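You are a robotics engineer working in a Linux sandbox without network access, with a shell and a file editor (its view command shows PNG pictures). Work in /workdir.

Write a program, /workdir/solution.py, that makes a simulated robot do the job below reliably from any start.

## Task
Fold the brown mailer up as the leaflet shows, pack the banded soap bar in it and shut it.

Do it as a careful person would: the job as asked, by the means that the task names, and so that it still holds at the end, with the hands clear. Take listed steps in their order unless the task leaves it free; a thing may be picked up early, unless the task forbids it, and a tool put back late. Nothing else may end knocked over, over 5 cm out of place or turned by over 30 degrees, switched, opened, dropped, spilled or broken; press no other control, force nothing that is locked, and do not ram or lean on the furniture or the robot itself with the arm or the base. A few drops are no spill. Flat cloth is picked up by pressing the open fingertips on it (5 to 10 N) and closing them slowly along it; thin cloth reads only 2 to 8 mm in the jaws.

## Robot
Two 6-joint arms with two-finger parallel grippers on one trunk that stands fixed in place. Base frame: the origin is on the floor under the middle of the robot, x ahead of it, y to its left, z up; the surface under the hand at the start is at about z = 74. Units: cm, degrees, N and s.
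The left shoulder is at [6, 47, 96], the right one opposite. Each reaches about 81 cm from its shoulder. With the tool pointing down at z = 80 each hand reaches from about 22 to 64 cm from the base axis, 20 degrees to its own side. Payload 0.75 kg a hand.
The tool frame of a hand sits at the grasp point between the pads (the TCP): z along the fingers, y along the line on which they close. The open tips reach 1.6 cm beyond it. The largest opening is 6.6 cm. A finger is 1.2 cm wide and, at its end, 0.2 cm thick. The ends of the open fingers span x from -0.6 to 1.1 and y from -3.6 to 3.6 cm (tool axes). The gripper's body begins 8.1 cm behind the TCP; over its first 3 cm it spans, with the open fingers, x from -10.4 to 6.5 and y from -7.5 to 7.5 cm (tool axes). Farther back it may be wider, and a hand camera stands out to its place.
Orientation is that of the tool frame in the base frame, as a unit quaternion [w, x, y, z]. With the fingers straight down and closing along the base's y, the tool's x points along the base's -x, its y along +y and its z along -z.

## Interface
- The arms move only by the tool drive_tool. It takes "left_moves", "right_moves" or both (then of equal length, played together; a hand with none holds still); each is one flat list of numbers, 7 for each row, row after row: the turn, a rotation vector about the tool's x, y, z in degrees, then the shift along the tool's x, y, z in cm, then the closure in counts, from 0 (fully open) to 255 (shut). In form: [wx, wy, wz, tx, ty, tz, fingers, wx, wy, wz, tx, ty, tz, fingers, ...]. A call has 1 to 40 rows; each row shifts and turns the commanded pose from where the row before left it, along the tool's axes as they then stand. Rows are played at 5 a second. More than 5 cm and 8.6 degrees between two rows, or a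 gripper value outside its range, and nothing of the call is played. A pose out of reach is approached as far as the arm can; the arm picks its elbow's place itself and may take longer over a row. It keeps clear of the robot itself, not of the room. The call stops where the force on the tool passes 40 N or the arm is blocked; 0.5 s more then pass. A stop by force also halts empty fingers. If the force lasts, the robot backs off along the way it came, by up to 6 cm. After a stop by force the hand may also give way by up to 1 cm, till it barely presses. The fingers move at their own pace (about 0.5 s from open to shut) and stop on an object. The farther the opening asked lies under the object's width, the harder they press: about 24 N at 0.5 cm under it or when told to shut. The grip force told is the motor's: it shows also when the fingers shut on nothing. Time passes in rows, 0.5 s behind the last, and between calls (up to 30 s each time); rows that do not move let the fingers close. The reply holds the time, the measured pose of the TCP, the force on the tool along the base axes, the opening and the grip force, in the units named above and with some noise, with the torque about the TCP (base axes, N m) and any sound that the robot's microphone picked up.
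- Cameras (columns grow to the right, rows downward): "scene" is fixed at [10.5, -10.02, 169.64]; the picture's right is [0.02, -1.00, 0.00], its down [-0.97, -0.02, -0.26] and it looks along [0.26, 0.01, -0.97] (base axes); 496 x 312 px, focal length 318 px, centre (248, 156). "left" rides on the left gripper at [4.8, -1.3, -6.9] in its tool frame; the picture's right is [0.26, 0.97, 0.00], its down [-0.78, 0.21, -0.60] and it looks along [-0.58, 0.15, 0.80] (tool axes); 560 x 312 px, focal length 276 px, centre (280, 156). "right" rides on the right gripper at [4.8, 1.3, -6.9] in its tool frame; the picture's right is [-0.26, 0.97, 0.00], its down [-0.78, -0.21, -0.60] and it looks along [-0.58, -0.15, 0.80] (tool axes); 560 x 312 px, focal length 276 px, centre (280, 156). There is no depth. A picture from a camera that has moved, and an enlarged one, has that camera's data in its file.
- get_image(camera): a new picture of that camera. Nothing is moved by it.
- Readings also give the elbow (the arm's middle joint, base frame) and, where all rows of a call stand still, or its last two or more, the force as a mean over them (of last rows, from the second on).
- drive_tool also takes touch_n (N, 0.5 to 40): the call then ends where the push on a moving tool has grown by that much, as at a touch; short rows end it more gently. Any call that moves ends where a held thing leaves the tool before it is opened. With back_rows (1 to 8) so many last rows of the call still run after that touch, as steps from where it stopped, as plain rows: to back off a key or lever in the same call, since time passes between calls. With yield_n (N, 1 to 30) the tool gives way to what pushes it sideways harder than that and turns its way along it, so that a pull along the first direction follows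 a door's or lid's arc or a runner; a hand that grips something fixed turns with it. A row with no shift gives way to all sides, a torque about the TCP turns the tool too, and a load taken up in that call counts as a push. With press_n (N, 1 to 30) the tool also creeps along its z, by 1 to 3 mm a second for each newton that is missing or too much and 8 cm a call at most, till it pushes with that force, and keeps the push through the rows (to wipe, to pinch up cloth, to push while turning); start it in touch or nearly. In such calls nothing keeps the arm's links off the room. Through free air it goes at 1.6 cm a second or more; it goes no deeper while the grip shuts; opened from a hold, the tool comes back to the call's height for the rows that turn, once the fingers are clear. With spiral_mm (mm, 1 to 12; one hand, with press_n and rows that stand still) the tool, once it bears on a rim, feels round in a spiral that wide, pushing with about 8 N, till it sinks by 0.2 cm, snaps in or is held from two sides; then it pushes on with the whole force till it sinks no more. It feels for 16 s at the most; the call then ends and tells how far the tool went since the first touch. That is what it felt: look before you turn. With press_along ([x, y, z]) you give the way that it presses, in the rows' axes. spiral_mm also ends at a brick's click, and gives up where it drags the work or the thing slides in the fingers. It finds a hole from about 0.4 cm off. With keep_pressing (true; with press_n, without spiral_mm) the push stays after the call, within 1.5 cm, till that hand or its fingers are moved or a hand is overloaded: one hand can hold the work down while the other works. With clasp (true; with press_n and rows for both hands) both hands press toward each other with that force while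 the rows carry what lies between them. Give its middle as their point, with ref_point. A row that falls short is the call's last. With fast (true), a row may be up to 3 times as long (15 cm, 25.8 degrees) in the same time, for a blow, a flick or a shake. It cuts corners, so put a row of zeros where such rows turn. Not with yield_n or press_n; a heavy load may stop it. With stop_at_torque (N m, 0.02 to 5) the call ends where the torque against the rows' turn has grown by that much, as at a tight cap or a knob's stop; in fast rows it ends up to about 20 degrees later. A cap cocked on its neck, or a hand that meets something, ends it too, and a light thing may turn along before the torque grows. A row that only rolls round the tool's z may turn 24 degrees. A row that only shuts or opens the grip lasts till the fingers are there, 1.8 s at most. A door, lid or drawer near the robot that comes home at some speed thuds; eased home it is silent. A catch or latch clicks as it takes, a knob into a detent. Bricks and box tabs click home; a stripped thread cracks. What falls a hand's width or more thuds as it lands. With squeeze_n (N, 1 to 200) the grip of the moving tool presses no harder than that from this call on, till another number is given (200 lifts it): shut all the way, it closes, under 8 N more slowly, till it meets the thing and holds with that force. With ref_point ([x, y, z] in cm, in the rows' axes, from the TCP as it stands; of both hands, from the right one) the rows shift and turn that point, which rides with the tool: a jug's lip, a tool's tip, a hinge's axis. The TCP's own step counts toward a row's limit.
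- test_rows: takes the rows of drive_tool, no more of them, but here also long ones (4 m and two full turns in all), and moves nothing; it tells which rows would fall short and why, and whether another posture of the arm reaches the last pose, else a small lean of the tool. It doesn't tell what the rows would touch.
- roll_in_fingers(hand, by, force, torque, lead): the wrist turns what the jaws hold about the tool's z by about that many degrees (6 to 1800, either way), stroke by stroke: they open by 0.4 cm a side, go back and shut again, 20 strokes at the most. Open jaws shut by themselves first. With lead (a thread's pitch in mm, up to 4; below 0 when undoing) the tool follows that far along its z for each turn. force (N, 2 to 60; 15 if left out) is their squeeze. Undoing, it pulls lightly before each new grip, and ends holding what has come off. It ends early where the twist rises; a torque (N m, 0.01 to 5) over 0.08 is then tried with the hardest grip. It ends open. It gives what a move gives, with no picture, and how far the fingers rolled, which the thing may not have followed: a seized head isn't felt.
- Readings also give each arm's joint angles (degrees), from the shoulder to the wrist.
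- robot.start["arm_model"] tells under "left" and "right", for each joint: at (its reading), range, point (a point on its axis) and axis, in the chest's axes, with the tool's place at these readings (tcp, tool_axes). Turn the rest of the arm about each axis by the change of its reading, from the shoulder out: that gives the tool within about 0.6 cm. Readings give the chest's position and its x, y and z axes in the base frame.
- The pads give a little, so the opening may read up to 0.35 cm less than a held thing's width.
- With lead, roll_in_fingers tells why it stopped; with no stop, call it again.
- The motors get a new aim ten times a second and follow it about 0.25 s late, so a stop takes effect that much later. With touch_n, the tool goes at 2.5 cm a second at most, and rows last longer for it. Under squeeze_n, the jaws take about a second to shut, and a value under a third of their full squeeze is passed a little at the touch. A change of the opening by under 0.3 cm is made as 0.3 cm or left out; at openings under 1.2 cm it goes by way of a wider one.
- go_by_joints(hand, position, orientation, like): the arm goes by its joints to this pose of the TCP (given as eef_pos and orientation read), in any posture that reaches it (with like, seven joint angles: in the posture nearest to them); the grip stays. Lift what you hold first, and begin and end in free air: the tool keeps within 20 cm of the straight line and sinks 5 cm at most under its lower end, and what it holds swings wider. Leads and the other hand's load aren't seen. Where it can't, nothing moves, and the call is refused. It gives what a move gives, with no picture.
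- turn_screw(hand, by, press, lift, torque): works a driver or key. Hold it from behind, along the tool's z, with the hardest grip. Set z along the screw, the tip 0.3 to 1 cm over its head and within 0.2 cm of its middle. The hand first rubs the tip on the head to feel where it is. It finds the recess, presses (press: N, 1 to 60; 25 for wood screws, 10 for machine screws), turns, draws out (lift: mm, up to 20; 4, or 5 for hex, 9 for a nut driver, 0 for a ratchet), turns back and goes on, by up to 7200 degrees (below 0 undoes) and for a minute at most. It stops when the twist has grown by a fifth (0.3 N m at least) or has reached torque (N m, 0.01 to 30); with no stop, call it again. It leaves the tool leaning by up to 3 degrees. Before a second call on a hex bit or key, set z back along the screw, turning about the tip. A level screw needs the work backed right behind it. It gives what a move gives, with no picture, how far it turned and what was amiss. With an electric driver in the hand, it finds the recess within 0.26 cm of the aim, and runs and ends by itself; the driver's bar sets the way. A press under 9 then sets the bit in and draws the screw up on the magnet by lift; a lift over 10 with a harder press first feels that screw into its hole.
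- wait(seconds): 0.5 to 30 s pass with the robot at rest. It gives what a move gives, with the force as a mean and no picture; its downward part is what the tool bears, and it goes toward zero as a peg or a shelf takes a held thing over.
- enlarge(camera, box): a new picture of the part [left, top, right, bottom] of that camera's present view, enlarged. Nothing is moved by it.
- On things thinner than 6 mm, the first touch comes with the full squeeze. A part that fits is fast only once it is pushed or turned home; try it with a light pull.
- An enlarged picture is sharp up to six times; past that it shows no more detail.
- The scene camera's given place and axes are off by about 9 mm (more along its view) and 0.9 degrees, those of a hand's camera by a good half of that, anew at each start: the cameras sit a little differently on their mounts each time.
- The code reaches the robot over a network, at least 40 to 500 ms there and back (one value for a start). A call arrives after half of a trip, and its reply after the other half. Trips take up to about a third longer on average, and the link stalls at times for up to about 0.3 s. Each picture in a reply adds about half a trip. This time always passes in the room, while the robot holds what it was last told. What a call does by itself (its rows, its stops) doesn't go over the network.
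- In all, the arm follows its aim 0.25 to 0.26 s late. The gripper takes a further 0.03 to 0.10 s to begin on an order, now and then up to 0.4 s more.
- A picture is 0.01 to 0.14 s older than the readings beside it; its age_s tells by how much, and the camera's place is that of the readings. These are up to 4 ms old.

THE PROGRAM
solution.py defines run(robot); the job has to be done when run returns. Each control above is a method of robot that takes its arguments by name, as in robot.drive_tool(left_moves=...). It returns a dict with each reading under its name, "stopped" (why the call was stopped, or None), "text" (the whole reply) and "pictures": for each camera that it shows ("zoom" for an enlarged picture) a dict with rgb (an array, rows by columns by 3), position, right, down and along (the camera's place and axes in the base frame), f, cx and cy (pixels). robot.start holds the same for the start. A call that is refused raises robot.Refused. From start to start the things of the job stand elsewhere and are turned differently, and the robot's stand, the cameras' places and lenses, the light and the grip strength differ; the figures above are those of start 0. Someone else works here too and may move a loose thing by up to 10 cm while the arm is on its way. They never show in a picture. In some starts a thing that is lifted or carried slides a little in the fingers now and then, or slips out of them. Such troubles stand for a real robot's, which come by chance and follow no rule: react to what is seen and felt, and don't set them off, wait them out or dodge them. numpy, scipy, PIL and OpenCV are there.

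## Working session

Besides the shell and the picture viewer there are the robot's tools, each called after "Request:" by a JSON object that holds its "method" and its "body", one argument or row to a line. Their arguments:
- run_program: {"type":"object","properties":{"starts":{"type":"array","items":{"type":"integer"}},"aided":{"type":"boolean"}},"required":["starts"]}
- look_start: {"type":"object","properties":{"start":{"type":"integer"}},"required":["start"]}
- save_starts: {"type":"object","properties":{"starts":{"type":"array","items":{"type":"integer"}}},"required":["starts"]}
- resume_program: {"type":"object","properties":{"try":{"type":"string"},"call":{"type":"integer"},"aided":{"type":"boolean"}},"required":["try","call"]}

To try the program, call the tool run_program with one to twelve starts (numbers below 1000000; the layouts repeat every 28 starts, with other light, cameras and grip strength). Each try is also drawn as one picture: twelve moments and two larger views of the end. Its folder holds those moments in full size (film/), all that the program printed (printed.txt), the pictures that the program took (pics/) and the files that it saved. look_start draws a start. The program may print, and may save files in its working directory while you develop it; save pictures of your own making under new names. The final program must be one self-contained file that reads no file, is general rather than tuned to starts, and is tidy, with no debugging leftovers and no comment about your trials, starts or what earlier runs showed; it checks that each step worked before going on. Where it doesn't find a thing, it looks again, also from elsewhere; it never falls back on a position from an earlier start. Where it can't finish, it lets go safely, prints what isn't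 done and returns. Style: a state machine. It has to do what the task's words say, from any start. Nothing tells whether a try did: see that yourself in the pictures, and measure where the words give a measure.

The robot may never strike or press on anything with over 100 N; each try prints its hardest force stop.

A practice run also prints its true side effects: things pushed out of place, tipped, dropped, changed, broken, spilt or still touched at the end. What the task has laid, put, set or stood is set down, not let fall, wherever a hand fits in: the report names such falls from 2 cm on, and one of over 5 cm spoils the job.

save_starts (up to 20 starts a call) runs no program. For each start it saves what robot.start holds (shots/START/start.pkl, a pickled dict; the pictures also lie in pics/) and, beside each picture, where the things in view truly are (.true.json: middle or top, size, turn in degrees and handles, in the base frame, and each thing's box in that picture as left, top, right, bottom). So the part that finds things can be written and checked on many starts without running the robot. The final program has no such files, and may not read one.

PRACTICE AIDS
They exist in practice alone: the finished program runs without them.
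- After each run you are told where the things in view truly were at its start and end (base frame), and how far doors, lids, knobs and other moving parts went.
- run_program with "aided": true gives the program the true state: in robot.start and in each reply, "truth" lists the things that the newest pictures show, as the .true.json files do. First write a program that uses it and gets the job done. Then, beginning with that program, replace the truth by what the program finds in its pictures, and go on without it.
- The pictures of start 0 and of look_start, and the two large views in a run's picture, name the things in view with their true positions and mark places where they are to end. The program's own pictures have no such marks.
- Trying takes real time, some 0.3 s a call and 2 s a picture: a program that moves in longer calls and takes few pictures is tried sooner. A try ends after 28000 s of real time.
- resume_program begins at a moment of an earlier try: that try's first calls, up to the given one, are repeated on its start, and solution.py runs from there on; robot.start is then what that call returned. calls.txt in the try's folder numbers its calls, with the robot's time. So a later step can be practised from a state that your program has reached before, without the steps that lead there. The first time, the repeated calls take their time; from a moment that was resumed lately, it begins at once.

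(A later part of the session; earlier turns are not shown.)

```bash
cd /workdir && sed -n 520,830p dev/task.py
```

```text
        raise Trouble(f"the {name} tab did not click")

    def fold_side(self, name):
        box, other = self.box, OTHER[name]
        self.hold_front(other)
        if not box.locked(f"{other} outer"):
            self.right_back_wall(name)
        self.roll_side(name)
        self.latch_side(name)
        self.let_go(other, back=8)
        if name == "left":
            self.slide(name, self.site(TURNED))
        self.let_go(name, gap=4.0, back=8)

    # -- packing

    def open_lid(self):
        """Push the lid back, so that it stays out of the way."""
        box, hands, peak = self.box, self.hands, -80

        def aim(angle, force=0.0):
            R = self.held("right", np.interp(-angle, (0, 60), (55, 45)), 5, 0)
            return self.poke("lid", {"lid": angle}, (19.6, -3.5), R, force, face=-1)
        pinch = self.pinch_front("left", 3.0, 26, -1)
        if (np.abs(box.place - self.site(PACKING)) > (0.5, 0.5, 2.0)).any():
            self.slide("left", self.site(PACKING))
            box, pinch = self.box, hands["left"].aim
        hands.move({"left": pinch.but(push=(0, 0, -14))}, free=False)
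        before = aim(20)
        hands.travel({"right": before.but(-8 * before.R[:, 2])})
        hands.move({"right": before})
        self.together("right", [aim(a, 1.5) for a in np.linspace(0, peak, 7)], step=1.2)
        self.robot.wait(seconds=3)
        self.note("opened", "right")  #DEV
        self.together("right", [aim(a) for a in np.linspace(peak + 10, -15, 4)], step=2.5)
        box.folds["lid"] = spring_back(peak)
        self.withdraw("right")
        self.let_go("left", back=8)

    def sight_soap(self):
        """Find the soap bar from afar, then look at it closely from above."""
        hands, eyes = self.hands, self.eyes
        soap = find_soap([eyes.scene_view(vec(38, -18, TABLE), 26)]) or find_soap(self.views[:1])
        places = [soap.centre] if soap else []
        for target in places + [vec(x, y, TABLE) for x, y in ((32, -27), (46, -27), (46, -15), (28, -15))]:
            for _ in range(3):
                hands.travel({"right": eyes.stance("right", (8, 45, 0), target + 2 * UP, 27)})
                soap = find_soap([eyes.hand_view("right")])
                self.say("   soap", soap, self.soap())  #DEV
                if not soap:
                    break
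                if soap.miss < 0.25 and np.linalg.norm(soap.centre - target) < 3:
                    return soap
                target = soap.centre
        raise Trouble("the soap bar is not in sight")

    def take_soap(self, soap):
        hands = self.hands
        take = Aim(soap.centre + 1.1 * UP, rz(soap.yaw) @ DOWN, closure(soap.size[1] + 1.1))
        hands.travel({"right": take.but(11 * UP)})
        hands.move({"right": take.but((soap.size[2] + 0.2) * UP)}, step=1.5)
        hands.settle("right")
        if not soap_in_place(soap, self.eyes.hand_view("right")):
            raise Trouble("the soap bar has been moved")
        hands.move({"right": take}, step=0.8)
        self.taken = take.but(grip=SHUT)
        hands.move({"right": self.taken}, free=False, dwell=6, squeeze_n=14)
        self.carry_soap(soap, [self.taken.but(1.5 * UP)], step=0.8)

    def carry_soap(self, soap, way, **options):
        self.hands.move({"right": way}, **options)
        self.say("   gap", self.hands["right"].gap)  #DEV
        if abs(self.hands["right"].gap - soap.size[1]) > 0.5:
            raise Trouble("the soap bar is not between the fingers")

    def pack_soap(self):
        """Carry the soap bar low to the tray, lift it over the side wall and set it down on the floor."""
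        box, hands = self.box, self.hands
        soap = self.sight_soap()
        self.take_soap(soap)
        put = Aim(box.point(0, 0, CARD + 1.1), rz(box.yaw + 90) @ DOWN, SHUT)
        beside = put.but(box.way(-1, -21, 1.3))
        self.carry_soap(soap, [beside.but(R=self.taken.R), beside])
        self.loose = True
        self.confirm()
        self.carry_soap(soap, [put.but(box.way(-1, -17.5, 3)), put.but(box.way(-1, -16, 7.2)), put.but(box.way(-1, -5, 7.2)), put.but(6.8 * UP)], step=1.5)
        hands.settle("right")
        self.carry_soap(soap, [put.but(0.8 * UP)], step=1.0)
        hands.move({"right": put.but(push=(0, 0, -4))}, step=0.3, free=False)
        self.note("down", "right")  #DEV
        self.taken = None
        hands.move({"right": put.but(grip=closure(5.7))}, free=False, dwell=3, squeeze_n=200)
        hands.move({"right": [put.but(6.5 * UP, grip=None), put.but(box.way(-1, -22, 9), grip=None)]}, step=1.5)

    # -- the lid

    def flap_grip(self, name, panel, angle, grip=SHUT):
        """Aim of a hand that holds the tuck flap or a wing by its faces."""
        s, folds = SIDE[name], {panel: angle}
        spot, slant, camera = ((23.0, 3.8 * s), 60, 1) if panel == "tuck" else ((14.8, 9.7 * s), 63, -1)
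        axes = self.box.frame(panel, folds)[0]
        R = tool_axes(axes @ vec(-cos(slant), -s * sin(slant), 0), axes @ vec(camera, 0, 0))
        return self.on(panel, folds, (*spot, CARD / 2), R, grip)

    def take_flap(self, name, panel):
        angle = self.box.folds[panel]
        self.approach({name: self.flap_grip(name, panel, angle, closure(5.0))}, near=0.0)
        self.shut_on_card(name, self.flap_grip(name, panel, angle))

    def twist(self, name, panel, peak):
        """Turn a held flap about its crease, and ease it back."""
        box, hands, rest = self.box, self.hands, spring_back(peak) - 2
        hands.move({name: [self.flap_grip(name, panel, a) for a in np.linspace(box.folds[panel], peak, 12)]}, step=1.2, free=False)
        self.robot.wait(seconds=3)
        self.note("twisted", name)  #DEV
        hands.move({name: [self.flap_grip(name, panel, a) for a in np.linspace(peak, rest, 5)]}, step=2.0, free=False)
        box.folds[panel] = rest

    def crimp(self, name):
        """Push a half-folded wing over with one finger, squeeze it onto the lid and let it spring back."""
        box, hands, s, panel = self.box, self.hands, SIDE[name], f"{name} wing"
        lid, lever = box.frame("lid")[0], 3.1
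        R = tool_axes(lid @ vec(-sin(18), -s * cos(18), 0), -lid[:, 0])
        finger = int(np.sign(R[:, 1] @ lid[:, 2]))

        def aim(angle, force=0.0):
            gap = lever * sin(max(angle, 90)) + np.interp(angle, (95, 115), (1.5, 0.5))
            return self.poke(panel, {panel: angle}, (15.2, s * (7.72 + lever)), R, 0, gap, finger).but(push=-force * s * lid[:, 1])

        def jaws(gap):
            return self.on("lid", {}, (15.2, s * (7.72 - lever), gap / 2), R, closure(gap))
        begin = min(box.folds[panel], 60)
        self.approach({name: aim(begin - 25)}, back=2.5, near=0.0)
        hands.move({name: [aim(a, 4) for a in np.linspace(begin, 130, 7)]}, step=0.8, free=False)
        hands.move({name: [aim(150, 2), jaws(1.1)]}, step=0.8, free=False)
        self.robot.wait(seconds=3)
        self.note("crimped", name)  #DEV
        hands.move({name: [jaws(4.5), jaws(FULL_GAP).but(-0.5 * lid[:, 2])]}, step=0.5, free=False)
        box.folds[panel] = 94
        self.withdraw(name, back=7, up=0)

    def fold_tuck(self):
        """The tuck flap stays short of square, so that it springs against the front wall and keeps the lid shut."""
        self.take_flap("left", "left wing")
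        self.take_flap("right", "tuck")
        self.twist("right", "tuck", 120)
        self.let_go("right")
        self.let_go("left")

    def turn_wings(self):
        for name in HANDS:
            self.take_flap(name, f"{name} wing")
        for name in HANDS:
            if self.box.folds[f"{name} wing"] < WING_TURNED:
                self.twist(name, f"{name} wing", 100)
        for name in HANDS:
            self.let_go(name)

    def fold_wing(self, name):
        other = OTHER[name]
        self.take_flap(other, f"{other} wing")
        self.crimp(name)
        self.let_go(other, back=7)

    def hold_left_wall(self):
        """Hold the tray down with the back of a finger laid across its left wall."""
        R = self.held("left", 73, 90, 0)
        self.hold("left", Aim(self.box.point(-3.6, 8.3, 5.9), R, SHUT, at=TIP + (0, -0.2 * np.sign(R[2, 1]), 0)), 15)

    def leave_left_wall(self):
        aim = self.hands["left"].aim.but(push=(0, 0, 0))
        self.hands.move({"left": [aim, aim.but(0.5 * UP), aim.but(self.box.way(0, 6, 3))]}, step=1.5)

    def lower_lid(self):
        """Push the lid over from behind, so that it comes to rest leaning forward."""
        box, hands = self.box, self.hands

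        def aim(lid, force=0.0):
            R = self.held("right", np.interp(lid, (-40, 50), (55, 40)), np.interp(lid, (-40, 50), (108, 100)), 0)
            return self.poke("lid", {"lid": lid}, (18.8, -3.0), R, force)
        self.hold_left_wall()
        begin = box.folds["lid"]
        hands.travel({"right": aim(begin - 14).but(box.way(0, -8, 1))})
        hands.move({"right": aim(begin - 14)}, step=1.5)
        hands.move({"right": [aim(a, 1.2) for a in np.linspace(begin, 60, 9)]}, step=1.2, free=False)
        self.robot.wait(seconds=2)
        self.note("lowered", "right")  #DEV
        hands.move({"right": [aim(a) for a in (45, 30, 12)]}, step=1.5, free=False)
        box.folds["lid"] = 24
        hands.move({"right": aim(12).but(6 * UP)})
        self.leave_left_wall()

    def astride(self, lid, tuck=None, front=3.2, force=0.0, drive=0.0, tilt=0.0):
        """Aim of the right hand with one fingertip on the lid and the other on the tuck flap, or open if `tuck` is None."""
        box, folds = self.box, {"lid": lid, "tuck": tuck or 180 - lid}
        rear, sideways = box.point(17.9, 1.5, 0, "lid", folds), box.way(0, 1, 0)
        across = rear - box.point(20.6 + front, 1.5, 0, "tuck", folds) if tuck else FULL_GAP * box.way(cos(tilt), 0, sin(tilt))
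        gap, R = np.linalg.norm(across), tool_axes(cos(20) * cross(sideways, unit(across)) + sin(20) * sideways, -sideways)
        return Aim(rear, R, closure(gap), at=finger_tip(int(np.sign(R[:, 1] @ across)), gap) - (0.5, 0, 0),
                   push=force * box.frame("lid", folds)[0][:, 2] + box.way(drive, 0, 0))

    def shut_lid(self):
        """Pinch the tuck flap in while the lid comes down, till it is behind the front wall; then press the lid home."""
        box, hands = self.box, self.hands
        self.hold_left_wall()
        lid, tuck = min(box.folds["lid"] + 5, 42), box.folds["tuck"]
        self.approach({"right": self.astride(lid, tuck)}, back=3.0)
        hands.move({"right": [self.astride(lid, tuck), self.astride(42, tuck + 6, force=2)]}, step=0.5, free=False)
        way = np.linspace((44, tuck + 14, 1.0), (54, 113, 3.4), 5)
        hands.move({"right": [self.astride(a, t, force=2, drive=drive) for a, t, drive in way]}, step=0.5, free=False, dwell=2)
        self.note("tucked", "right")  #DEV
        way = (58, 3.2), (63, 3.0), (68, 2.5), (72, 2.0)
        hands.move({"right": [self.astride(a, 113, front, force=2, drive=3) for a, front in way]}, step=0.5, free=False)
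        hands.move({"right": self.astride(74, force=3)}, step=0.5, free=False)
        self.leave_left_wall()
        self.note("74", "right")  #DEV
        hands.move({"right": [self.astride(80, force=4), self.astride(90, force=5, tilt=-5), self.astride(90, force=16, tilt=-5)]}, step=0.5, free=False)
        self.robot.wait(seconds=3)
        self.note("pressed", "right")  #DEV
        box.folds.update(lid=91, tuck=88)
        self.withdraw("right")
        self.robot.wait(seconds=5)


# ---------------------------------------------------------------- the state machine

State = namedtuple("State", "task place act parts done")
TRIES = 4


def folded(**ranges):
    """Test that these panels' folds lie within their ranges."""
    return lambda job: all(low <= job.box.folds[panel.replace("_", " ")] <= high for panel, (low, high) in ranges.items())


def ears_state(side):
    ears = [f"{side} front ear", f"{side} back ear"]
    return State(f"fold the {side} ears in", FOLDING, lambda job: job.fold_ears(side), ["front", "back", *ears],
                 folded(**dict.fromkeys(ears, (EAR_IN, 130))))


def side_states(side, place):
    def raised(job):
        outer, top, inner = (job.box.folds[panel] for panel in side_folds(side, *LOCKED))
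        return outer + 0.3 * (top + inner) > 30
    return [State(f"raise the {side} wall", place, lambda job: job.raise_side(side), [side, "front"], raised),
            State(f"roll the {side} wall in", place, lambda job: job.fold_side(side), [side, "front", "back"],
                  lambda job: job.box.locked(f"{side} outer"))]


def wing_state(side):
    return State(f"fold the {side} wing", PACKING, lambda job: job.fold_wing(side), ["lid", f"{side} wing"],
                 folded(**{f"{side} wing": (82, 120)}))


STATES = [
    State("find the flat mailer", None, Job.survey, [], lambda job: True),
    State("lift the front wall", FOLDING, Job.lift_front, ["front"], folded(front=(17, 110))),
    State("fold the front wall up", FOLDING, Job.fold_front, ["front"], folded(front=(62, 110))),
    State("raise the back wall", FOLDING, Job.raise_back, ["front", "back", "lid"], folded(back=(60, 110))),
    State("crease the back wall", FOLDING, Job.crease_back, ["back", "lid", "left back ear", "right back ear"], folded(back=(78, 110))),
    ears_state("left"),
    ears_state("right"),
    *side_states("left", FOLDING),
    *side_states("right", TURNED),
    State("open the lid wide", None, Job.open_lid, ["lid"], folded(lid=(-60, -33))),
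    State("pack the soap bar", PACKING, Job.pack_soap, ["lid"], lambda job: soap_inside(job.box, job.views)),
    State("fold the tuck flap", PACKING, Job.fold_tuck, ["lid", "tuck"], folded(tuck=(52, 90))),
    State("turn the wings in", PACKING, Job.turn_wings, ["lid", "left wing", "right wing"],
          folded(left_wing=(WING_TURNED, 120), right_wing=(WING_TURNED, 120))),
    wing_state("right"),
    wing_state("left"),
    State("bring the lid forward", PACKING, Job.lower_lid, ["lid"], folded(lid=(10, 45))),
    State("shut the lid", PACKING, Job.shut_lid, ["lid", "tuck"], folded(lid=(85, 100), tuck=(80, 110))),
]


def attempt(job, state):
    """One go at a state: put the mailer in place, act, look; tells whether the state's work is seen done."""
    try:
        if state.place is not None:
            job.bring_to(job.site(state.place))
        state.act(job)
        job.look(*state.parts)
    except (Trouble, job.robot.Refused) as trouble:
        print(f"{state.task}: {trouble}")
        job.say("TROUBLE", state.task, trouble)  #DEV
        job.note("trouble", force=True)  #DEV
        job.back_off()
        if not job.box:
            return False
        job.look(*state.parts)
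    return state.done(job)


def run(robot):
    job, index, tries = Job(robot), 0, 0
    try:
        while index < len(STATES) and tries < TRIES:
            index, tries = (index + 1, 0) if attempt(job, STATES[index]) else (index, tries + 1)
    except (Lost, Trouble, robot.Refused) as trouble:
        print(trouble)
        with suppress(Trouble, robot.Refused):
            job.back_off()
    if index < len(STATES):
        print("not done:", ", ".join(state.task for state in STATES[index:]))
    else:
        print("the soap bar is packed and the mailer is shut")
```

```bash
cd /workdir && cat dev/core.py
```

```text
import re
from collections import namedtuple
from contextlib import suppress

import cv2
import numpy as np
from scipy import ndimage
from scipy.optimize import least_squares
from scipy.spatial.transform import Rotation

HANDS = ("left", "right")
SIDE = {"left": 1, "right": -1}
TABLE = 74.0
UP = np.array([0.0, 0.0, 1.0])


class Trouble(Exception):
    """A step did not come out as it should; it may be tried again."""


class Lost(Exception):
    """The job cannot go on."""


# ---------------------------------------------------------------- geometry

def vec(*values):
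    return np.array(values, float)


def unit(v):
    v = np.asarray(v, float)
    return v / np.linalg.norm(v)


def cross(a, b):
    return a[..., [1, 2, 0]] * b[..., [2, 0, 1]] - a[..., [2, 0, 1]] * b[..., [1, 2, 0]]


def turn(rotvec):
    """Rotation matrix of a rotation vector given in degrees."""
    x, y, z = rotvec
    size = (x * x + y * y + z * z) ** 0.5
    if size < 1e-9:
        return np.eye(3)
    k = np.array([[0, -z, y], [z, 0, -x], [-y, x, 0]]) / size
    angle = np.radians(size)
    return np.eye(3) + np.sin(angle) * k + (1 - np.cos(angle)) * (k @ k)


def rotvec(R):
    """Rotation vector, in degrees, of a rotation matrix."""
    v = vec(R[2, 1] - R[1, 2], R[0, 2] - R[2, 0], R[1, 0] - R[0, 1]) / 2
    sine, cosine = np.sqrt(v @ v), (R[0, 0] + R[1, 1] + R[2, 2] - 1) / 2
    if cosine < -0.9:
        return np.degrees(Rotation.from_matrix(R).as_rotvec())
    return np.degrees(v * (np.arctan2(sine, cosine) / sine if sine > 1e-9 else 1.0))


def rx(a):
    return turn((a, 0, 0))


def ry(a):
    return turn((0, a, 0))


def rz(a):
    return turn((0, 0, a))


def sin(a):
    return np.sin(np.radians(a))


def cos(a):
    return np.cos(np.radians(a))


def wrap(a):
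    return (a + 180.0) % 360.0 - 180.0


def tool_axes(z, x):
    """Tool frame with the fingers along z and its x axis as near to x as can be."""
    z = unit(z)
    x = np.asarray(x, float)
    x = unit(x - z * (x @ z))
    return np.column_stack([x, cross(z, x), z])


def lean(forward, sideways):
    """Direction of fingers that point down, tipped this far ahead and to the left (degrees)."""
    size = np.hypot(forward, sideways)
    return vec(forward * sin(size) / max(size, 1e-9), sideways * sin(size) / max(size, 1e-9), -cos(size))


def slanted(name, tilt, bearing, roll):
    """Axes of a hand whose fingers lean by `tilt` ahead (bearing 0) or toward the other hand's side (90)."""
    s = SIDE[name]
    return tool_axes(lean(tilt * cos(bearing), -s * tilt * sin(bearing)), (-1, 0, 0)) @ rz(s * roll)


DOWN = tool_axes((0, 0, -1), (-1, 0, 0))


# ---------------------------------------------------------------- arms

JOINTS = [0, 1, 3, 4, 5, 6]
FRICTION = vec(0.15, 0.75, 0.25, 0.15, 0.25, 0.15)       # lag of each joint, degrees
STIFFNESS = vec(43, 265, 227, 10.4, 37, 10.4) * 1.5      # N m / rad
FULL_GAP = 6.6
OPEN, SHUT = 0, 255
TIP = vec(0.45, 0.0, 1.6)                                # end of the shut fingers, tool axes


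def finger_tip(finger, gap=FULL_GAP):
    """End of the pad of the finger on the tool's +y (1) or -y (-1) side."""
    return TIP + vec(0, finger * gap / 2, 0)


def closure(gap):
    return float(np.clip(SHUT * (1 - gap / FULL_GAP), OPEN, SHUT))


class Aim:
    """Where the tool point `at` is to be, the tool's axes, the closure, and the push there (N)."""

    def __init__(self, point, R, grip=None, at=TIP, push=(0, 0, 0)):
        self.point, self.R, self.grip = np.array(point, float), R, grip
        self.at, self.push = np.array(at, float), np.array(push, float)

    @property
    def tcp(self):
        return self.point - self.R @ self.at

    def but(self, shift=(0, 0, 0), **changes):
        fields = dict(point=self.point + shift, R=self.R, grip=self.grip, at=self.at, push=self.push)
        return Aim(**{**fields, **changes})


class Arm:
    """One arm: its kinematics, its calibration, and what it was last told."""

    def __init__(self, name, start):
        model = start["arm_model"][name]
        chest = vec(*start["chest position"])
        self.name = name
        self.zero = vec(*model["at"])[JOINTS]
        self.limits = np.array(model["range"], float)[JOINTS]
        self.axes = np.array([unit(model["axis"][j]) for j in JOINTS])
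        self.points = np.array(model["point"], float)[JOINTS] + chest
        self.home = (vec(*model["tcp"]) + chest, Rotation.from_matrix(np.array(model["tool_axes"]).T).as_matrix())
        self.offsets, self.shift = np.zeros(6), np.zeros(3)     # true angles and base against the readings
        self.bias, self.friction = np.zeros(6), FRICTION.copy()  # what a command has to lead by
        self.read(start)
        self.command = self.chain(self.q)[:2]
        self.aim = Aim(*self.pose(), OPEN, at=(0, 0, 0))
        self.goal = self.q.copy()

    def read(self, reply):
        w, x, y, z = reply[self.name + "_orientation"]
        angles = vec(*reply[self.name + "_joint angles"])[JOINTS]
        self.q = self.solve(vec(*reply[self.name + "_eef_pos"]), Rotation.from_quat([x, y, z, w]).as_matrix(), angles)
        self.gap = reply[self.name + "_finger_gap"]
        self.force = vec(*reply[self.name + "_ft_force"])  #DEV

    def correct(self, offsets, shift):
        self.offsets, self.shift = offsets, shift
        self.rest()

    def rest(self):
        """Take the place where the hand is for its aim."""
        self.goal, self.aim = self.q.copy(), Aim(*self.pose(), self.aim.grip, at=(0, 0, 0))

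    def chain(self, q):
        R, t = np.eye(3), np.zeros(3)
        axes, points = np.empty((6, 3)), np.empty((6, 3))
        for j in range(6):
            axes[j], points[j] = R @ self.axes[j], R @ self.points[j] + t
            R = R @ turn(self.axes[j] * (q[j] - self.zero[j]))
            t = points[j] - R @ self.points[j]
        return R @ self.home[0] + t, R @ self.home[1], axes, points

    def solve(self, p, R, q):
        q = np.array(q, float)
        for _ in range(30):
            p1, R1, axes, points = self.chain(q)
            error = np.concatenate([p - p1, 20 * np.radians(rotvec(R @ R1.T))])
            if error @ error < 1e-5:
                break
            J = np.vstack([cross(axes, p1 - points).T, 20 * axes.T])
            step = np.linalg.solve(J.T @ J + 0.01 * np.eye(6), J.T @ error)
            q += np.degrees(step * min(1.0, 0.4 / max(np.abs(step).max(), 1e-9)))
        return q

    def pose(self, q=None):
        """True pose of the TCP at these joint readings."""
        p, R = self.chain((self.q if q is None else q) + self.offsets)[:2]
        return p + self.shift, R

    def where(self, at=None):
        p, R = self.pose()
        return p + R @ (self.aim.at if at is None else at)

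    def miss(self):
        """From the aim to where its tool point truly is."""
        return self.where() - self.aim.point

    def posture(self, p, R):
        """Rough joint angles for a pose: elbow up, wrist bent downward."""
        wrist = p - 20 * R[:, 2] - self.points[1]
        reach = np.linalg.norm(wrist)
        half = np.degrees(np.arccos(min(reach / 60.6, 1.0)))
        rise = np.degrees(np.arcsin(wrist[2] / reach))
        q = vec(np.degrees(np.arctan2(wrist[1], wrist[0])) * self.axes[0, 2], 78.7 - rise - half, 2 * half + 11.3, 0, 0, 0)
        axes = self.chain(q)[2]
        forearm = unit(axes[3] * np.sign(axes[3] @ wrist))
        under = cross(axes[4], forearm)
        q[3] = np.degrees(np.arctan2(R[:, 2] @ cross(axes[3], under), R[:, 2] @ under))
        q[4] = np.degrees(np.arccos(np.clip(R[:, 2] @ forearm, -1, 1)))
        _, bent, axes, _ = self.chain(q)
        q[5] = rotvec(R @ bent.T) @ axes[5]
        return q

    def readings_for(self, p, R, near=None):
        seed = self.posture(p - self.shift, R) if near is None else near + self.offsets
        q = self.solve(p - self.shift, R, seed) - self.offsets
        beyond = (q < self.limits[:, 0] + 2) | (q > self.limits[:, 1] - 2)
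        if beyond.any() or np.linalg.norm(self.pose(q)[0] - p) > 0.1:
            raise Trouble(f"the {self.name} hand does not reach {np.round(p, 1)}")
        return q

    def reaches(self, aim):
        """Whether the hand gets there with the elbow still bent."""
        try:
            return self.readings_for(aim.tcp, aim.R)[2] > 42
        except Trouble:
            return False

    def give(self, q, at, push):
        """How far the joints yield to their own weight and to a push at a tool point (degrees)."""
        p, R, axes, points = self.chain(q)
        levers = cross(axes, p + R @ at - points) / 100
        sag = cross(axes, p - 10 * R[:, 2] - points)[:, 2] * vec(0, 0.017, 0.02, 0.04, 0.05, 0)
        return np.degrees(levers @ push / STIFFNESS) + sag


class Hands:
    """Both arms, driven along true poses with their friction and sag made up for."""

    def __init__(self, robot):
        self.robot = robot
        self.arms = {name: Arm(name, robot.start) for name in HANDS}
        for arm in self.arms.values():
            arm.bias = -arm.give(arm.q, TIP, np.zeros(3))
        self.clicks = 0

    def __getitem__(self, name):
        return self.arms[name]

    def take(self, reply):
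        self.reply = reply
        self.clicks += "click" in reply.get("heard", "")
        for arm in self.arms.values():
            arm.read(reply)

    def _trace(self, ways, step):
        """Joint readings, tool point, push and closure for every row of the ways."""
        rows = {name: [] for name in ways}
        last = {name: self[name].aim for name in ways}
        q = {name: self[name].goal for name in ways}
        for i in range(max(len(way) for way in ways.values())):
            legs, count = {}, 1
            for name, way in ways.items():
                a, b = last[name], way[min(i, len(way) - 1)]
                b = b.but(grip=a.grip) if b.grip is None else b
                begin, swing = a.tcp + a.R @ b.at, rotvec(a.R.T @ b.R)
                legs[name], last[name] = (a, b, begin, swing), b
                count = max(count, np.linalg.norm(b.point - begin) / step, np.linalg.norm(swing) / min(6.5, 6 * step),
                            np.linalg.norm(b.push - a.push) / 8)
            count = int(np.ceil(count - 1e-6))
            for name, (a, b, begin, swing) in legs.items():
                for f in np.arange(1, count + 1) / count:
                    R = a.R @ turn(swing * f)
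                    q[name] = self[name].readings_for(begin + (b.point - begin) * f - R @ b.at, R, q[name])
                    rows[name].append((q[name], b.at, a.push + (b.push - a.push) * f, a.grip + (b.grip - a.grip) * f))
        return rows, last

    def _shorten(self, commands):
        """The same commands with rows put in wherever one would step too far."""
        short = {name: [] for name in commands}
        last = {name: self[name].command for name in commands}
        for row in zip(*commands.values()):
            steps = {name: (p - last[name][0], rotvec(last[name][1].T @ R), grip) for name, (p, R, grip) in zip(commands, row)}
            count = int(max(max(np.linalg.norm(shift) / 4.8, np.linalg.norm(swing) / 8.4) for shift, swing, _ in steps.values())) + 1
            for name, (shift, swing, grip) in steps.items():
                p, R = last[name]
                short[name] += [(p + shift * f, R @ turn(swing * f), grip) for f in np.arange(1, count + 1) / count]
                last[name] = short[name][-1][:2]
        return short

    def _play(self, commands, **options):
        """Send commanded poses (p, R, closure), as many for each hand, as rows."""
        commands = self._shorten(commands)
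        first, count = 0, len(next(iter(commands.values())))
        while first < count:
            moves, end = {}, min(first + 40, count)
            for name, poses in commands.items():
                (p0, R0), flat = self[name].command, []
                for p, R, grip in poses[first:end]:
                    flat += [*rotvec(R0.T @ R), *(R0.T @ (p - p0)), grip]
                    p0, R0 = p, R
                moves[name + "_moves"] = [float(v) for v in flat]
            self.take(self.robot.drive_tool(**moves, **options))
            slipped = re.search(r"row (\d+).*held thing left", self.reply["stopped"] or "")
            if (self.reply["stopped"] and not slipped) or "out of reach" in self.reply["text"]:
                for name in commands:
                    self[name].rest()
                    self[name].command = self[name].chain(self[name].q)[:2]
                raise Trouble(self.reply["stopped"] or "a pose was out of reach")
            first = min(first + max(int(slipped[1]), 1), end) if slipped else end
            for name, poses in commands.items():
                self[name].command = poses[first - 1][:2]
            if slipped:
                self.agree(*commands)

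    def agree(self, *names):
        """Make the robot's commanded poses the ones kept here, after a move that fell short."""
        for name in names:
            p, R = self[name].command
            x, y, z, w = Rotation.from_matrix(R).as_quat()
            self.take(self.robot.go_by_joints(hand=name, position=[float(v) for v in p], orientation=[float(v) for v in (w, x, y, z)]))

    def _follow(self, rows, last, free, dwell, **options):
        commands, slip = {}, {}
        for name, trace in rows.items():
            arm, poses = self[name], []
            before, slip[name] = arm.q if free else arm.goal, np.zeros(6)
            for q, at, push, grip in trace:
                slip[name] = np.clip(slip[name] + (q - before) / 0.05, -1, 1)
                rest, before = q + arm.bias + arm.give(q, at, push), q
                poses.append((*arm.chain(rest + arm.friction * slip[name])[:2], grip))
            commands[name] = poses + poses[-1:] * dwell + [(*arm.chain(rest)[:2], grip)]
        self._play(commands, **options)
        for name, trace in rows.items():
            arm = self[name]
            arm.aim, arm.goal = last[name], trace[-1][0]
            if free:
                short = np.clip(arm.goal - arm.q, -1.0, 1.0)
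                arm.bias += 0.35 * short
                arm.friction = np.clip(arm.friction + 0.15 * short * slip[name], 0.3 * FRICTION, 2.5 * FRICTION)

    def move(self, ways, step=2.5, free=True, dwell=1, **options):
        """Move each named hand straight through its aims, `step` cm a row. In free air the miss is learnt."""
        ways = {name: [way] if isinstance(way, Aim) else list(way) for name, way in ways.items()}
        self._follow(*self._trace(ways, step), free, dwell, **options)

    def travel(self, ways):
        """Swing each named hand through its aims by the joints."""
        ways = {name: [way] if isinstance(way, Aim) else list(way) for name, way in ways.items()}
        rows, last = {name: [] for name in ways}, {name: self[name].aim for name in ways}
        q = {name: self[name].goal for name in ways}
        for i in range(max(len(way) for way in ways.values())):
            legs, count = {}, 1
            for name, way in ways.items():
                arm, a, b = self[name], last[name], way[min(i, len(way) - 1)]
                last[name] = b = b.but(grip=a.grip) if b.grip is None else b
                legs[name] = (q[name], arm.readings_for(b.tcp, b.R), a.grip, b)
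                q[name] = legs[name][1]
                poses = [arm.chain(v)[:2] for v in np.linspace(*legs[name][:2], 9)]
                for (p0, R0), (p1, R1) in zip(poses, poses[1:]):
                    count = max(count, 8 * np.linalg.norm(p1 - p0) / 3.0, 8 * np.linalg.norm(rotvec(R0.T @ R1)) / 6.5)
            count = int(np.ceil(count))
            for name, (begin, end, grip, b) in legs.items():
                rows[name] += [(begin + (end - begin) * f, b.at, np.zeros(3), grip + (b.grip - grip) * f)
                               for f in np.arange(1, count + 1) / count]
        self._follow(rows, last, True, 1)

    def settle(self, *names, within=0.12):
        """Bring hands that stand in free air onto their aims."""
        for _ in range(6):
            off = [name for name in names if np.linalg.norm(self[name].miss()) > within]
            if not off:
                return
            self.move({name: self[name].aim for name in off})
```

```bash
cd /workdir && cat dev/box.py dev/dbg.py; cat res.py
```

```text
# ---------------------------------------------------------------- the mailer

CARD = 0.3


def _panels():
    """name: (parent, a point on its crease, the way out across the crease, outline) on the flat blank."""
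    def across(*half):
        return [*half, *[(x, -y) for x, y in half[::-1]]]

    def along(*half):
        return [*half, *[(-x, y) for x, y in half[::-1]]]

    panels = {
        "base": (None, (-5.15, 0), (1, 0), across((-5.15, 8.82), (5.14, 8.82))),
        "front": ("base", (-5.15, 0), (-1, 0), across((-9.9, 0.4), (-10.6, 1.0), (-10.6, 8.55), (-5.15, 8.55))),
        "back": ("base", (5.14, 0), (1, 0), across((5.14, 8.55), (10.65, 8.55))),
        "lid": ("back", (10.65, 0), (1, 0), across((10.65, 7.8), (20.61, 7.8))),
        "tuck": ("lid", (20.61, 0), (1, 0), across((20.61, 7.3), (23.6, 7.3), (24.5, 7.05), (25.2, 6.4), (25.45, 5.5))),
    }
    ear = [(5.5, 8.5), (5.5, 12.95), (5.85, 13.3), (8.85, 13.3), (10.3, 10.7), (10.45, 8.5)]
    wing = [(10.8, 7.72), (10.9, 8.2), (11.4, 9.3), (12.3, 10.35), (13.6, 11.4), (15.25, 12.38), (18.35, 12.38), (20.05, 7.72)]
    for side, s in SIDE.items():
        for name, parent, crease, outline in (
                ("front ear", "front", 8.5, [(-x, y) for x, y in ear]),
                ("back ear", "back", 8.5, ear),
                ("wing", "lid", 7.72, wing),
                ("outer", "base", 8.82, along((-5.25, 8.82), (-5.25, 14.34))),
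                ("top", f"{side} outer", 14.34, along((-4.92, 14.34), (-4.92, 15.01))),
                ("inner", f"{side} top", 15.01, along((-4.89, 15.01), (-4.6, 20.38), (-0.95, 20.38), (-0.9, 20.68)))):
            panels[f"{side} {name}"] = (parent, (0, s * crease), (0, s), [(x, s * y) for x, y in outline])
    return panels


def _rims(spacing=0.5):
    """Points along the panels' edges: which panel, where on the blank, and the way out there."""
    rims = []
    for index, (*_, outline) in enumerate(PANELS.values()):
        corners = np.array([(x, y, 0.0) for x, y in outline])
        sense = np.sign(cross(corners, np.roll(corners, -1, 0))[:, 2].sum())
        for a, b in zip(corners, np.roll(corners, -1, 0)):
            length = np.linalg.norm(b - a)
            if length > 1.0:
                way = unit(b - a)
                rims += [(index, a + way * t, sense * cross(way, UP)) for t in np.linspace(0.3, length - 0.3, int(length / spacing))]
    return [np.array(column) for column in zip(*rims)]


PANELS = _panels()
RIM_PANEL, RIM_SPOT, RIM_OUT = _rims()
LOCKED = (90.0, 81.0, 99.0)     # outer wall, top and inner wall of a side whose tab is in its slot


def side_folds(side, outer, top, inner):
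    return {f"{side} outer": outer, f"{side} top": top, f"{side} inner": inner}


def locked_folds(side):
    return {**side_folds(side, *LOCKED), **dict.fromkeys(("front", "back", f"{side} front ear", f"{side} back ear"), 89.0)}


class Mailer:
    """Where the mailer's base lies, and how far each crease is folded."""

    def __init__(self, x, y, yaw, folds=None):
        self.centre, self.yaw = vec(x, y, TABLE), yaw
        self.folds = {**dict.fromkeys(PANELS, 0.0), **(folds or {})}

    @property
    def place(self):
        return vec(*self.centre[:2], self.yaw)

    def locked(self, panel):
        """Whether a side wall whose tab is in its slot holds this panel fast."""
        return any(panel in locked_folds(side) and side_folds(side, *LOCKED).items() <= self.folds.items() for side in HANDS)

    def frame(self, panel="base", folds=None):
        """Rotation and shift that take points of the flat blank to where that panel has them."""
        parent, crease, out, _ = PANELS[panel]
        R, t = self.frame(parent, folds) if parent else (rz(self.yaw), self.centre)
        angle = (folds or {}).get(panel, self.folds[panel])
        fold, pivot = turn((out[1] * angle, -out[0] * angle, 0)), vec(*crease, CARD / 2)
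        return R @ fold, t + R @ (pivot - fold @ pivot)

    def point(self, x, y, z, panel="base", folds=None):
        R, t = self.frame(panel, folds)
        return t + R @ vec(x, y, z)

    def way(self, x, y, z):
        return rz(self.yaw) @ vec(x, y, z)

    def axes(self, z, x):
        return tool_axes(self.way(*z), self.way(*x))

    def points(self, panels, spots):
        """Where spots of the blank are now, given the numbers of their panels."""
        R, t = map(np.array, zip(*map(self.frame, PANELS)))
        return np.einsum("nij,nj->ni", R[panels], spots) + t[panels]

    def faces(self):
        """Corners of both faces of every panel."""
        for panel, (*_, outline) in PANELS.items():
            R, t = self.frame(panel)
            for z in (0.0, CARD):
                yield np.array([(x, y, z) for x, y in outline]) @ R.T + t

# ---------------------------------------------------------------- development aids
import pickle, time, base64, zlib, traceback
from PIL import Image
np.set_printoptions(precision=2,suppress=True,linewidth=200,legacy='1.25')
NAMES={'front wall':'front','back wall':'back','lid':'lid','tuck flap':'tuck'}
for _s in HANDS: NAMES.update({f'{_s} outer wall':f'{_s} outer',f'{_s} wall top':f'{_s} top',f'{_s} inner wall':f'{_s} inner',f'{_s} lid wing':f'{_s} wing',f'{_s} front ear':f'{_s} front ear',f'{_s} back ear':f'{_s} back ear'})
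def short(k): return k if ' ' not in k else k[0].upper()+''.join(w[0] for w in k.split()[1:])
OUT=open('out.txt','w')
_take0=Hands.take
def _take(h,reply):
    _take0(h,reply); x={k:v for k,v in reply.items() if (not k.startswith(('left','right','chest','text','truth','pictures','clock','stops so')) and v) or 'reach' in k}
    if x: print('   !!',reply['clock'],str(x)[:230],file=OUT,flush=True)
Hands.take=_take
def fl(f):
    lock={s:abs(f.get(f'{s} outer',90)-90)<3 and 76<f.get(f'{s} top',81)<90 and abs(f.get(f'{s} inner',99)-97)<8 for s in HANDS}
    return ' '.join(f'{short(k)}={v:.0f}' for k,v in sorted(f.items()) if abs(v)>2.5 and not(k.split()[0] in HANDS and 'wing' not in k and lock[k.split()[0]] and f.get(k.split()[0]+' top',0)>70))
_init=View.__init__
def _keep(v,*a): _init(v,*a); v.raw=a
View.__init__=_keep
class Spy:
    def __init__(s,robot): s.r=robot; s.start=robot.start; s.Refused=robot.Refused; s.truth=[]
    def __getattr__(s,k):
        def call(**a):
            r=getattr(s.r,k)(**a); s.truth+=r.get('truth',[]); return r
        return call
class Dev(Job):
    """the job with the truth logged beside it"""
    def __init__(s,robot,state=None):
        robot=Spy(robot); s.n=0; s.things={}; s.frame0=None
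        if state:
            s.robot=robot; d=pickle.loads(zlib.decompress(base64.b64decode(state)))
            s.hands=Hands.__new__(Hands); s.hands.robot=robot; s.hands.arms={}; s.hands.clicks=0
            for h,v in d['arms'].items():
                a=Arm.__new__(Arm); a.__dict__.update(v); a.aim=Aim(**v['aim']); s.hands.arms[h]=a
            s.box=Mailer(0,0,0); s.box.__dict__.update(d['box']); s.__dict__.update(d['job']); s.views=[]
            e=s.eyes=Eyes.__new__(Eyes); e.__dict__.update(d['eyes'][0]); e.robot=robot; e.hands=s.hands; e.scene=View.__new__(View); e.scene.__dict__.update(d['eyes'][1]); e.scene.card=np.zeros((312,496))
            return
        Job.__init__(s,robot); robot.truth+=robot.start.get('truth',[])
    def say(s,*a): print(*a,file=OUT,flush=True)
    def save(s,tag):
        arms={h:{**a.__dict__,'aim':{k:getattr(a.aim,k) for k in('point','R','grip','at','push')}} for h,a in s.hands.arms.items()}
        job={k:v for k,v in s.__dict__.items() if k not in('robot','hands','box','eyes','views')}
        eyes=({k:v for k,v in s.eyes.__dict__.items() if k not in('robot','hands','scene')},{k:getattr(s.eyes.scene,k) for k in('pose','f','middle')})
        s.hands.take(s.robot.wait(seconds=0.5))
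        if s.box: open(f'state_{tag}.txt','w').write(f"{s.hands.reply['clock']} "+base64.b64encode(zlib.compress(pickle.dumps(dict(eyes=eyes,arms=arms,box=s.box.__dict__,job=job)))).decode())
    def mine(s,xy,yaw):
        true,est=s.frame0; d=est[2]-true[2]; return vec(*(est[:2]+rz(d)[:2,:2]@(vec(*xy[:2])-true[:2])),yaw+d)
    def fresh(s,last=48):
        T={t['name']:t for t in s.robot.truth[-last:]}; s.things.update({t['name']:t for t in s.robot.truth}); s.robot.truth=[]
        folds={NAMES[k[13:]]:t['now'] for k,t in T.items() if k[13:] in NAMES}; m=T.get('brown mailer'); pl=None
        if m and s.frame0: pl=s.mine(m['centre'],m['yaw']+90); pl[2]=(pl[2]+90)%180-90
        return pl,folds,m and m['tilt']
    def anchor(s):
        s.fresh(); t=s.things.get('brown mailer')
        if t: true=vec(*t['centre'][:2],(t['yaw']+180)%180-90); s.frame0=(true,s.box.place); s.say('   frame off',s.box.place-true)
    def soap(s):
        s.fresh(); t=s.things.get('banded soap bar')
        return t and s.frame0 and (s.mine(t['centre'],t['yaw']),t['centre'][2],t['tilt'])
    def seen(s,box,fit,parts):
        s.n+=1; pl,folds,tilt=s.fresh()
        pickle.dump(dict(views=[v.raw for v in s.views],expected=(s.box.place,dict(s.box.folds)),parts=parts,seen=(box.place,box.folds),true=(pl,folds)),open(f'look_{s.n:03d}.pkl','wb'))
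        err={k:v-folds[k] for k,v in box.folds.items() if k in folds and abs(v-folds[k])>5}
        s.say(f'[{s.n}] look {s.hands.reply["clock"]:.0f}s',box.place.round(1),f'fit {fit:.2f}',fl(box.folds),'| off',None if pl is None else (box.place-pl).round(1),f'TILT {tilt}' if tilt else '',' '.join(f'{short(k)}{v:+.0f}' for k,v in err.items()))
    def note(s,tag,*names,force=False):
        if not s.box: return
        txt=' '.join(f'{n[0]} miss {s.hands[n].miss().round(1)} F {np.round(s.hands[n].force).astype(int)} gap {s.hands[n].gap}' for n in names)
        if QUIET and not force: return s.say('  .',tag,txt)
        s.n+=1; v=s.eyes.scene_view(s.box.point(3,0,4),15); Image.fromarray(v.raw[0]['rgb']).save(f'v_{s.n:03d}_{tag}.png'); pl,folds,tilt=s.fresh(16)
        s.say(f'  .{s.n}',tag,txt,'|',None if pl is None else (pl-s.box.place).round(1),f'TILT {tilt}' if tilt else '',fl(folds))
def run(robot):
    index,blob=STATE[min(STATE,key=lambda t:abs(t-robot.start['clock']))] if STATE else (FIRST,None)
    job,tries,last=Dev(robot,blob),0,LAST if LAST>=0 else index-LAST-1
    if STATE and index in(12,): job.look('lid')
    try:
        while index<=last and tries<MAXTRIES:
            job.say('==',index,STATES[index].task,f'(try {tries})' if tries else '')
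            index,tries=(index+1,0) if attempt(job,STATES[index]) else (index,tries+1)
            job.save(f'{index}'+'abcd'[:tries])
    except (Lost,Trouble,robot.Refused) as trouble:
        job.say('END',repr(trouble),traceback.format_exc()[-600:])
    job.say('RESULT',index,f'{job.hands.reply["clock"]:.0f}s')
#!/usr/bin/env python3
"""res.py [RUN]: retries, troubles and result of each start of a run"""
import sys,glob,re,os
runs=sorted(glob.glob('/workdir/runs/*')); n=sys.argv[1] if len(sys.argv)>1 else os.path.basename(runs[-1])[:3]
for d in sorted(glob.glob(f'/workdir/runs/{n}*')):
    print('#',os.path.basename(d))
    if not os.path.exists(d+'/out.txt'): print(open(d+'/printed.txt').read()); continue
    L=open(d+'/out.txt').read().splitlines(); last=''
    for i,l in enumerate(L):
        if l.startswith('['): last=l
        if '(try' in l: print('   ',last[:170]); print(l)
        elif l.startswith(('TROUBLE','END','   calibrated')) or ('!!' in l and 'click' not in l): print(l[:170])
        elif l.startswith('RESULT'): print('   ',last[:170]); print(l)
```

```bash
cd /workdir && tail -40 runs/085_start3/out.txt | cut -c1-260; ls runs/085_start3 | tr '\n' ' ' | cut -c1-3000
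```

```text
[43] look 1025s [32.8 -2.   1.7] fit 0.98 back=89 front=89 Lw=57 lid=-41 Rw=57 tuck=67 | off [ 0.1 -0.   0.2]  
== 15 fold the right wing 
   confirm [-0.04  0.02  0.02] 0.98
  .44 crimped r miss [ 0.2 -0.3 -0.3] F [-4 -4  0] gap 1.13 | [0.4 0.3 0.8]  back=90 Lw=58 lid=-43 Rw=162 tuck=66
[45] look 1076s [33.1 -1.7  2.3] fit 0.97 back=89 front=89 Lw=59 lid=-41 Rw=97 tuck=66 | off [ 0.1  0.  -0.2]  
== 16 fold the left wing 
   confirm [-0.01 -0.06  0.14] 0.98
  .46 crimped l miss [ 0.2  0.2 -0.3] F [ 7 -2  0] gap 1.13 | [ 0.5 -0.6 -0.8]  back=90 Lw=162 lid=-43 Rw=98 tuck=66
[47] look 1121s [33.5 -2.   1.7] fit 0.94 back=89 front=89 Lw=99 lid=-41 Rw=97 tuck=66 | off [0.1 0.  0.2]  Lw+7
== 17 bring the lid forward 
   !! 1140.6 {'stopped': 'stopped in row 3 (left hand): the force on the tool passed its limit at 40 N (the readings are from after the stop); the commanded pose is now the measured one', 'stopped in row 3 (left hand)': 'the force on the tool 
TROUBLE bring the lid forward stopped in row 3 (left hand): the force on the tool passed its limit at 40 N (the readings are from after the stop); the commanded pose is now the measured one
  .48 trouble  | [ 0.3 -0.6  0.8]  back=90 front=90 Lw=92 lid=-43
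[49] look 1156s [33.8 -2.6  2.3] fit 0.92 back=89 front=89 Lw=97 lid=-41 Rw=97 tuck=66 | off [ 0.1  0.  -0.3]  Lw+5
== 17 bring the lid forward (try 1)
   confirm [-0.02  0.14 -0.18] 0.9
[50] look 1187s [32.4 -1.3  1.1] fit 0.94 back=89 front=89 Lw=99 lid=-40 Rw=96 tuck=66 | off [ 0.   0.  -0.4]  Lw+7
   confirm [ 0.03 -0.05 -0.09] 0.98
  .51 lowered r miss [-0.  -0.5 -0.6] F [ 0 -2 -2] gap 0.0 | [-0.1 -0.  -0.6]  Lbe=90 Lfe=90 Li=85 Lo=90 Lt=94 Lw=92 lid=60 Rw=93 tuck=66
[52] look 1232s [32.3 -1.3  0.8] fit 0.94 back=89 front=89 Lw=97 lid=30 Rw=101 tuck=66 | off [0.  0.1 0.2]  Lw+5 Lt-13 Li+14 Rw+9
== 18 shut the lid 
   confirm [ 0.04 -0.07  0.01] 0.91
  .53 tucked r miss [-0.4  0.1 -0.2] F [-2  2 -1] gap 3.47 | [-0.  -0.1 -0.2]  back=90 front=90 Lbe=90 Lfe=90 Li=86 Lo=90 Lt=93 Lw=92 lid=59 Rw=93 tuck=112
  .54 74 r miss [-0.6  0.1 -0.1] F [0 2 0] gap 6.59 | [-0.2  6.4  0.8] TILT 10 front=90 Lw=92 lid=82 Rw=92 tuck=97
  .55 pressed r miss [-0.3  0.2  0.5] F [ 1  2 17] gap 6.55 | [-0.1  6.6  0.8] TILT 10 front=89 Lw=92 lid=92 Rw=92 tuck=88
[56] look 1290s [22.9 -3.6 -0.5] fit 0.02 back=89 front=89 Lw=97 lid=90 Rw=101 tuck=55 | off [ -9.6 -23.6  57.9] TILT 51 tuck-33 Lw+5 Lt-14 Li+15 Rw+13
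[57] look 1295s [ 29.3  16.1 -22.9] fit 0.35 back=89 front=89 Lw=97 lid=6 Rw=88 tuck=30 | off [  0.5   0.7 -16.4] TILT 68 lid-85 tuck-58 Lw+5 Lt-6 Li+7
[58] look 1301s [ 38.7  13.6 -99.7] fit 0.13 back=89 front=89 Lw=97 lid=-6 Rw=101 tuck=110 | off [  0.7  -1.7 -20.3] TILT 68 lid-97 tuck+22 Lw+5 Lt-6 Li+6 Rw+12
END Lost('the mailer is not seen standing on the table') Traceback (most recent call last):
  File "solution.py", line 1718, in run
    index,tries=(index+1,0) if attempt(job,STATES[index]) else (index,tries+1)
                               ~~~~~~~^^^^^^^^^^^^^^^^^^^
  File "solution.py", line 1617, in attempt
    job.look(*state.parts)
    ~~~~~~~~^^^^^^^^^^^^^^
  File "solution.py", line 872, in look
    raise Lost("the mailer is not seen standing on the table")
<run_path>.Lost: the mailer is not seen standing on the table

RESULT 18 1301s
calls.txt film film.png look_001.pkl look_002.pkl look_006.pkl look_008.pkl look_011.pkl look_013.pkl look_016.pkl look_019.pkl look_022.pkl look_025.pkl look_028.pkl look_034.pkl look_036.pkl look_038.pkl look_040.pkl look_043.pkl look_045.pkl look_047.pkl look_049.pkl look_050.pkl look_052.pkl look_056.pkl look_057.pkl look_058.pkl out.txt pics printed.txt solution.py state_1.txt state_10.txt state_11.txt state_12.txt state_13.txt state_14.txt state_15.txt state_16.txt state_17.txt state_17a.txt state_18.txt state_2.txt state_3.txt state_4.txt state_5.txt state_6.txt state_7.txt state_8.txt state_9.txt v_003_pried.png v_004_pried.png v_005_pried.png v_007_swept.png v_009_half.png v_010_143.png v_012_pressed.png v_014_left back ear.png v_015_left front ear.png v_017_right back ear.png v_018_right front ear.png v_020_under.png v_021_raised.png v_023_squeezed.png v_024_latched.png v_026_under.png v_027_raised.png v_029_squeezed.png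 v_030_lifted.png v_031_latched.png v_032_squeezed.png v_033_latched.png v_035_opened.png v_037_down.png v_039_twisted.png v_041_twisted.png v_042_twisted.png v_044_crimped.png v_046_crimped.png v_048_trouble.png v_051_lowered.png v_053_tucked.png v_054_74.png v_055_pressed.png 
```

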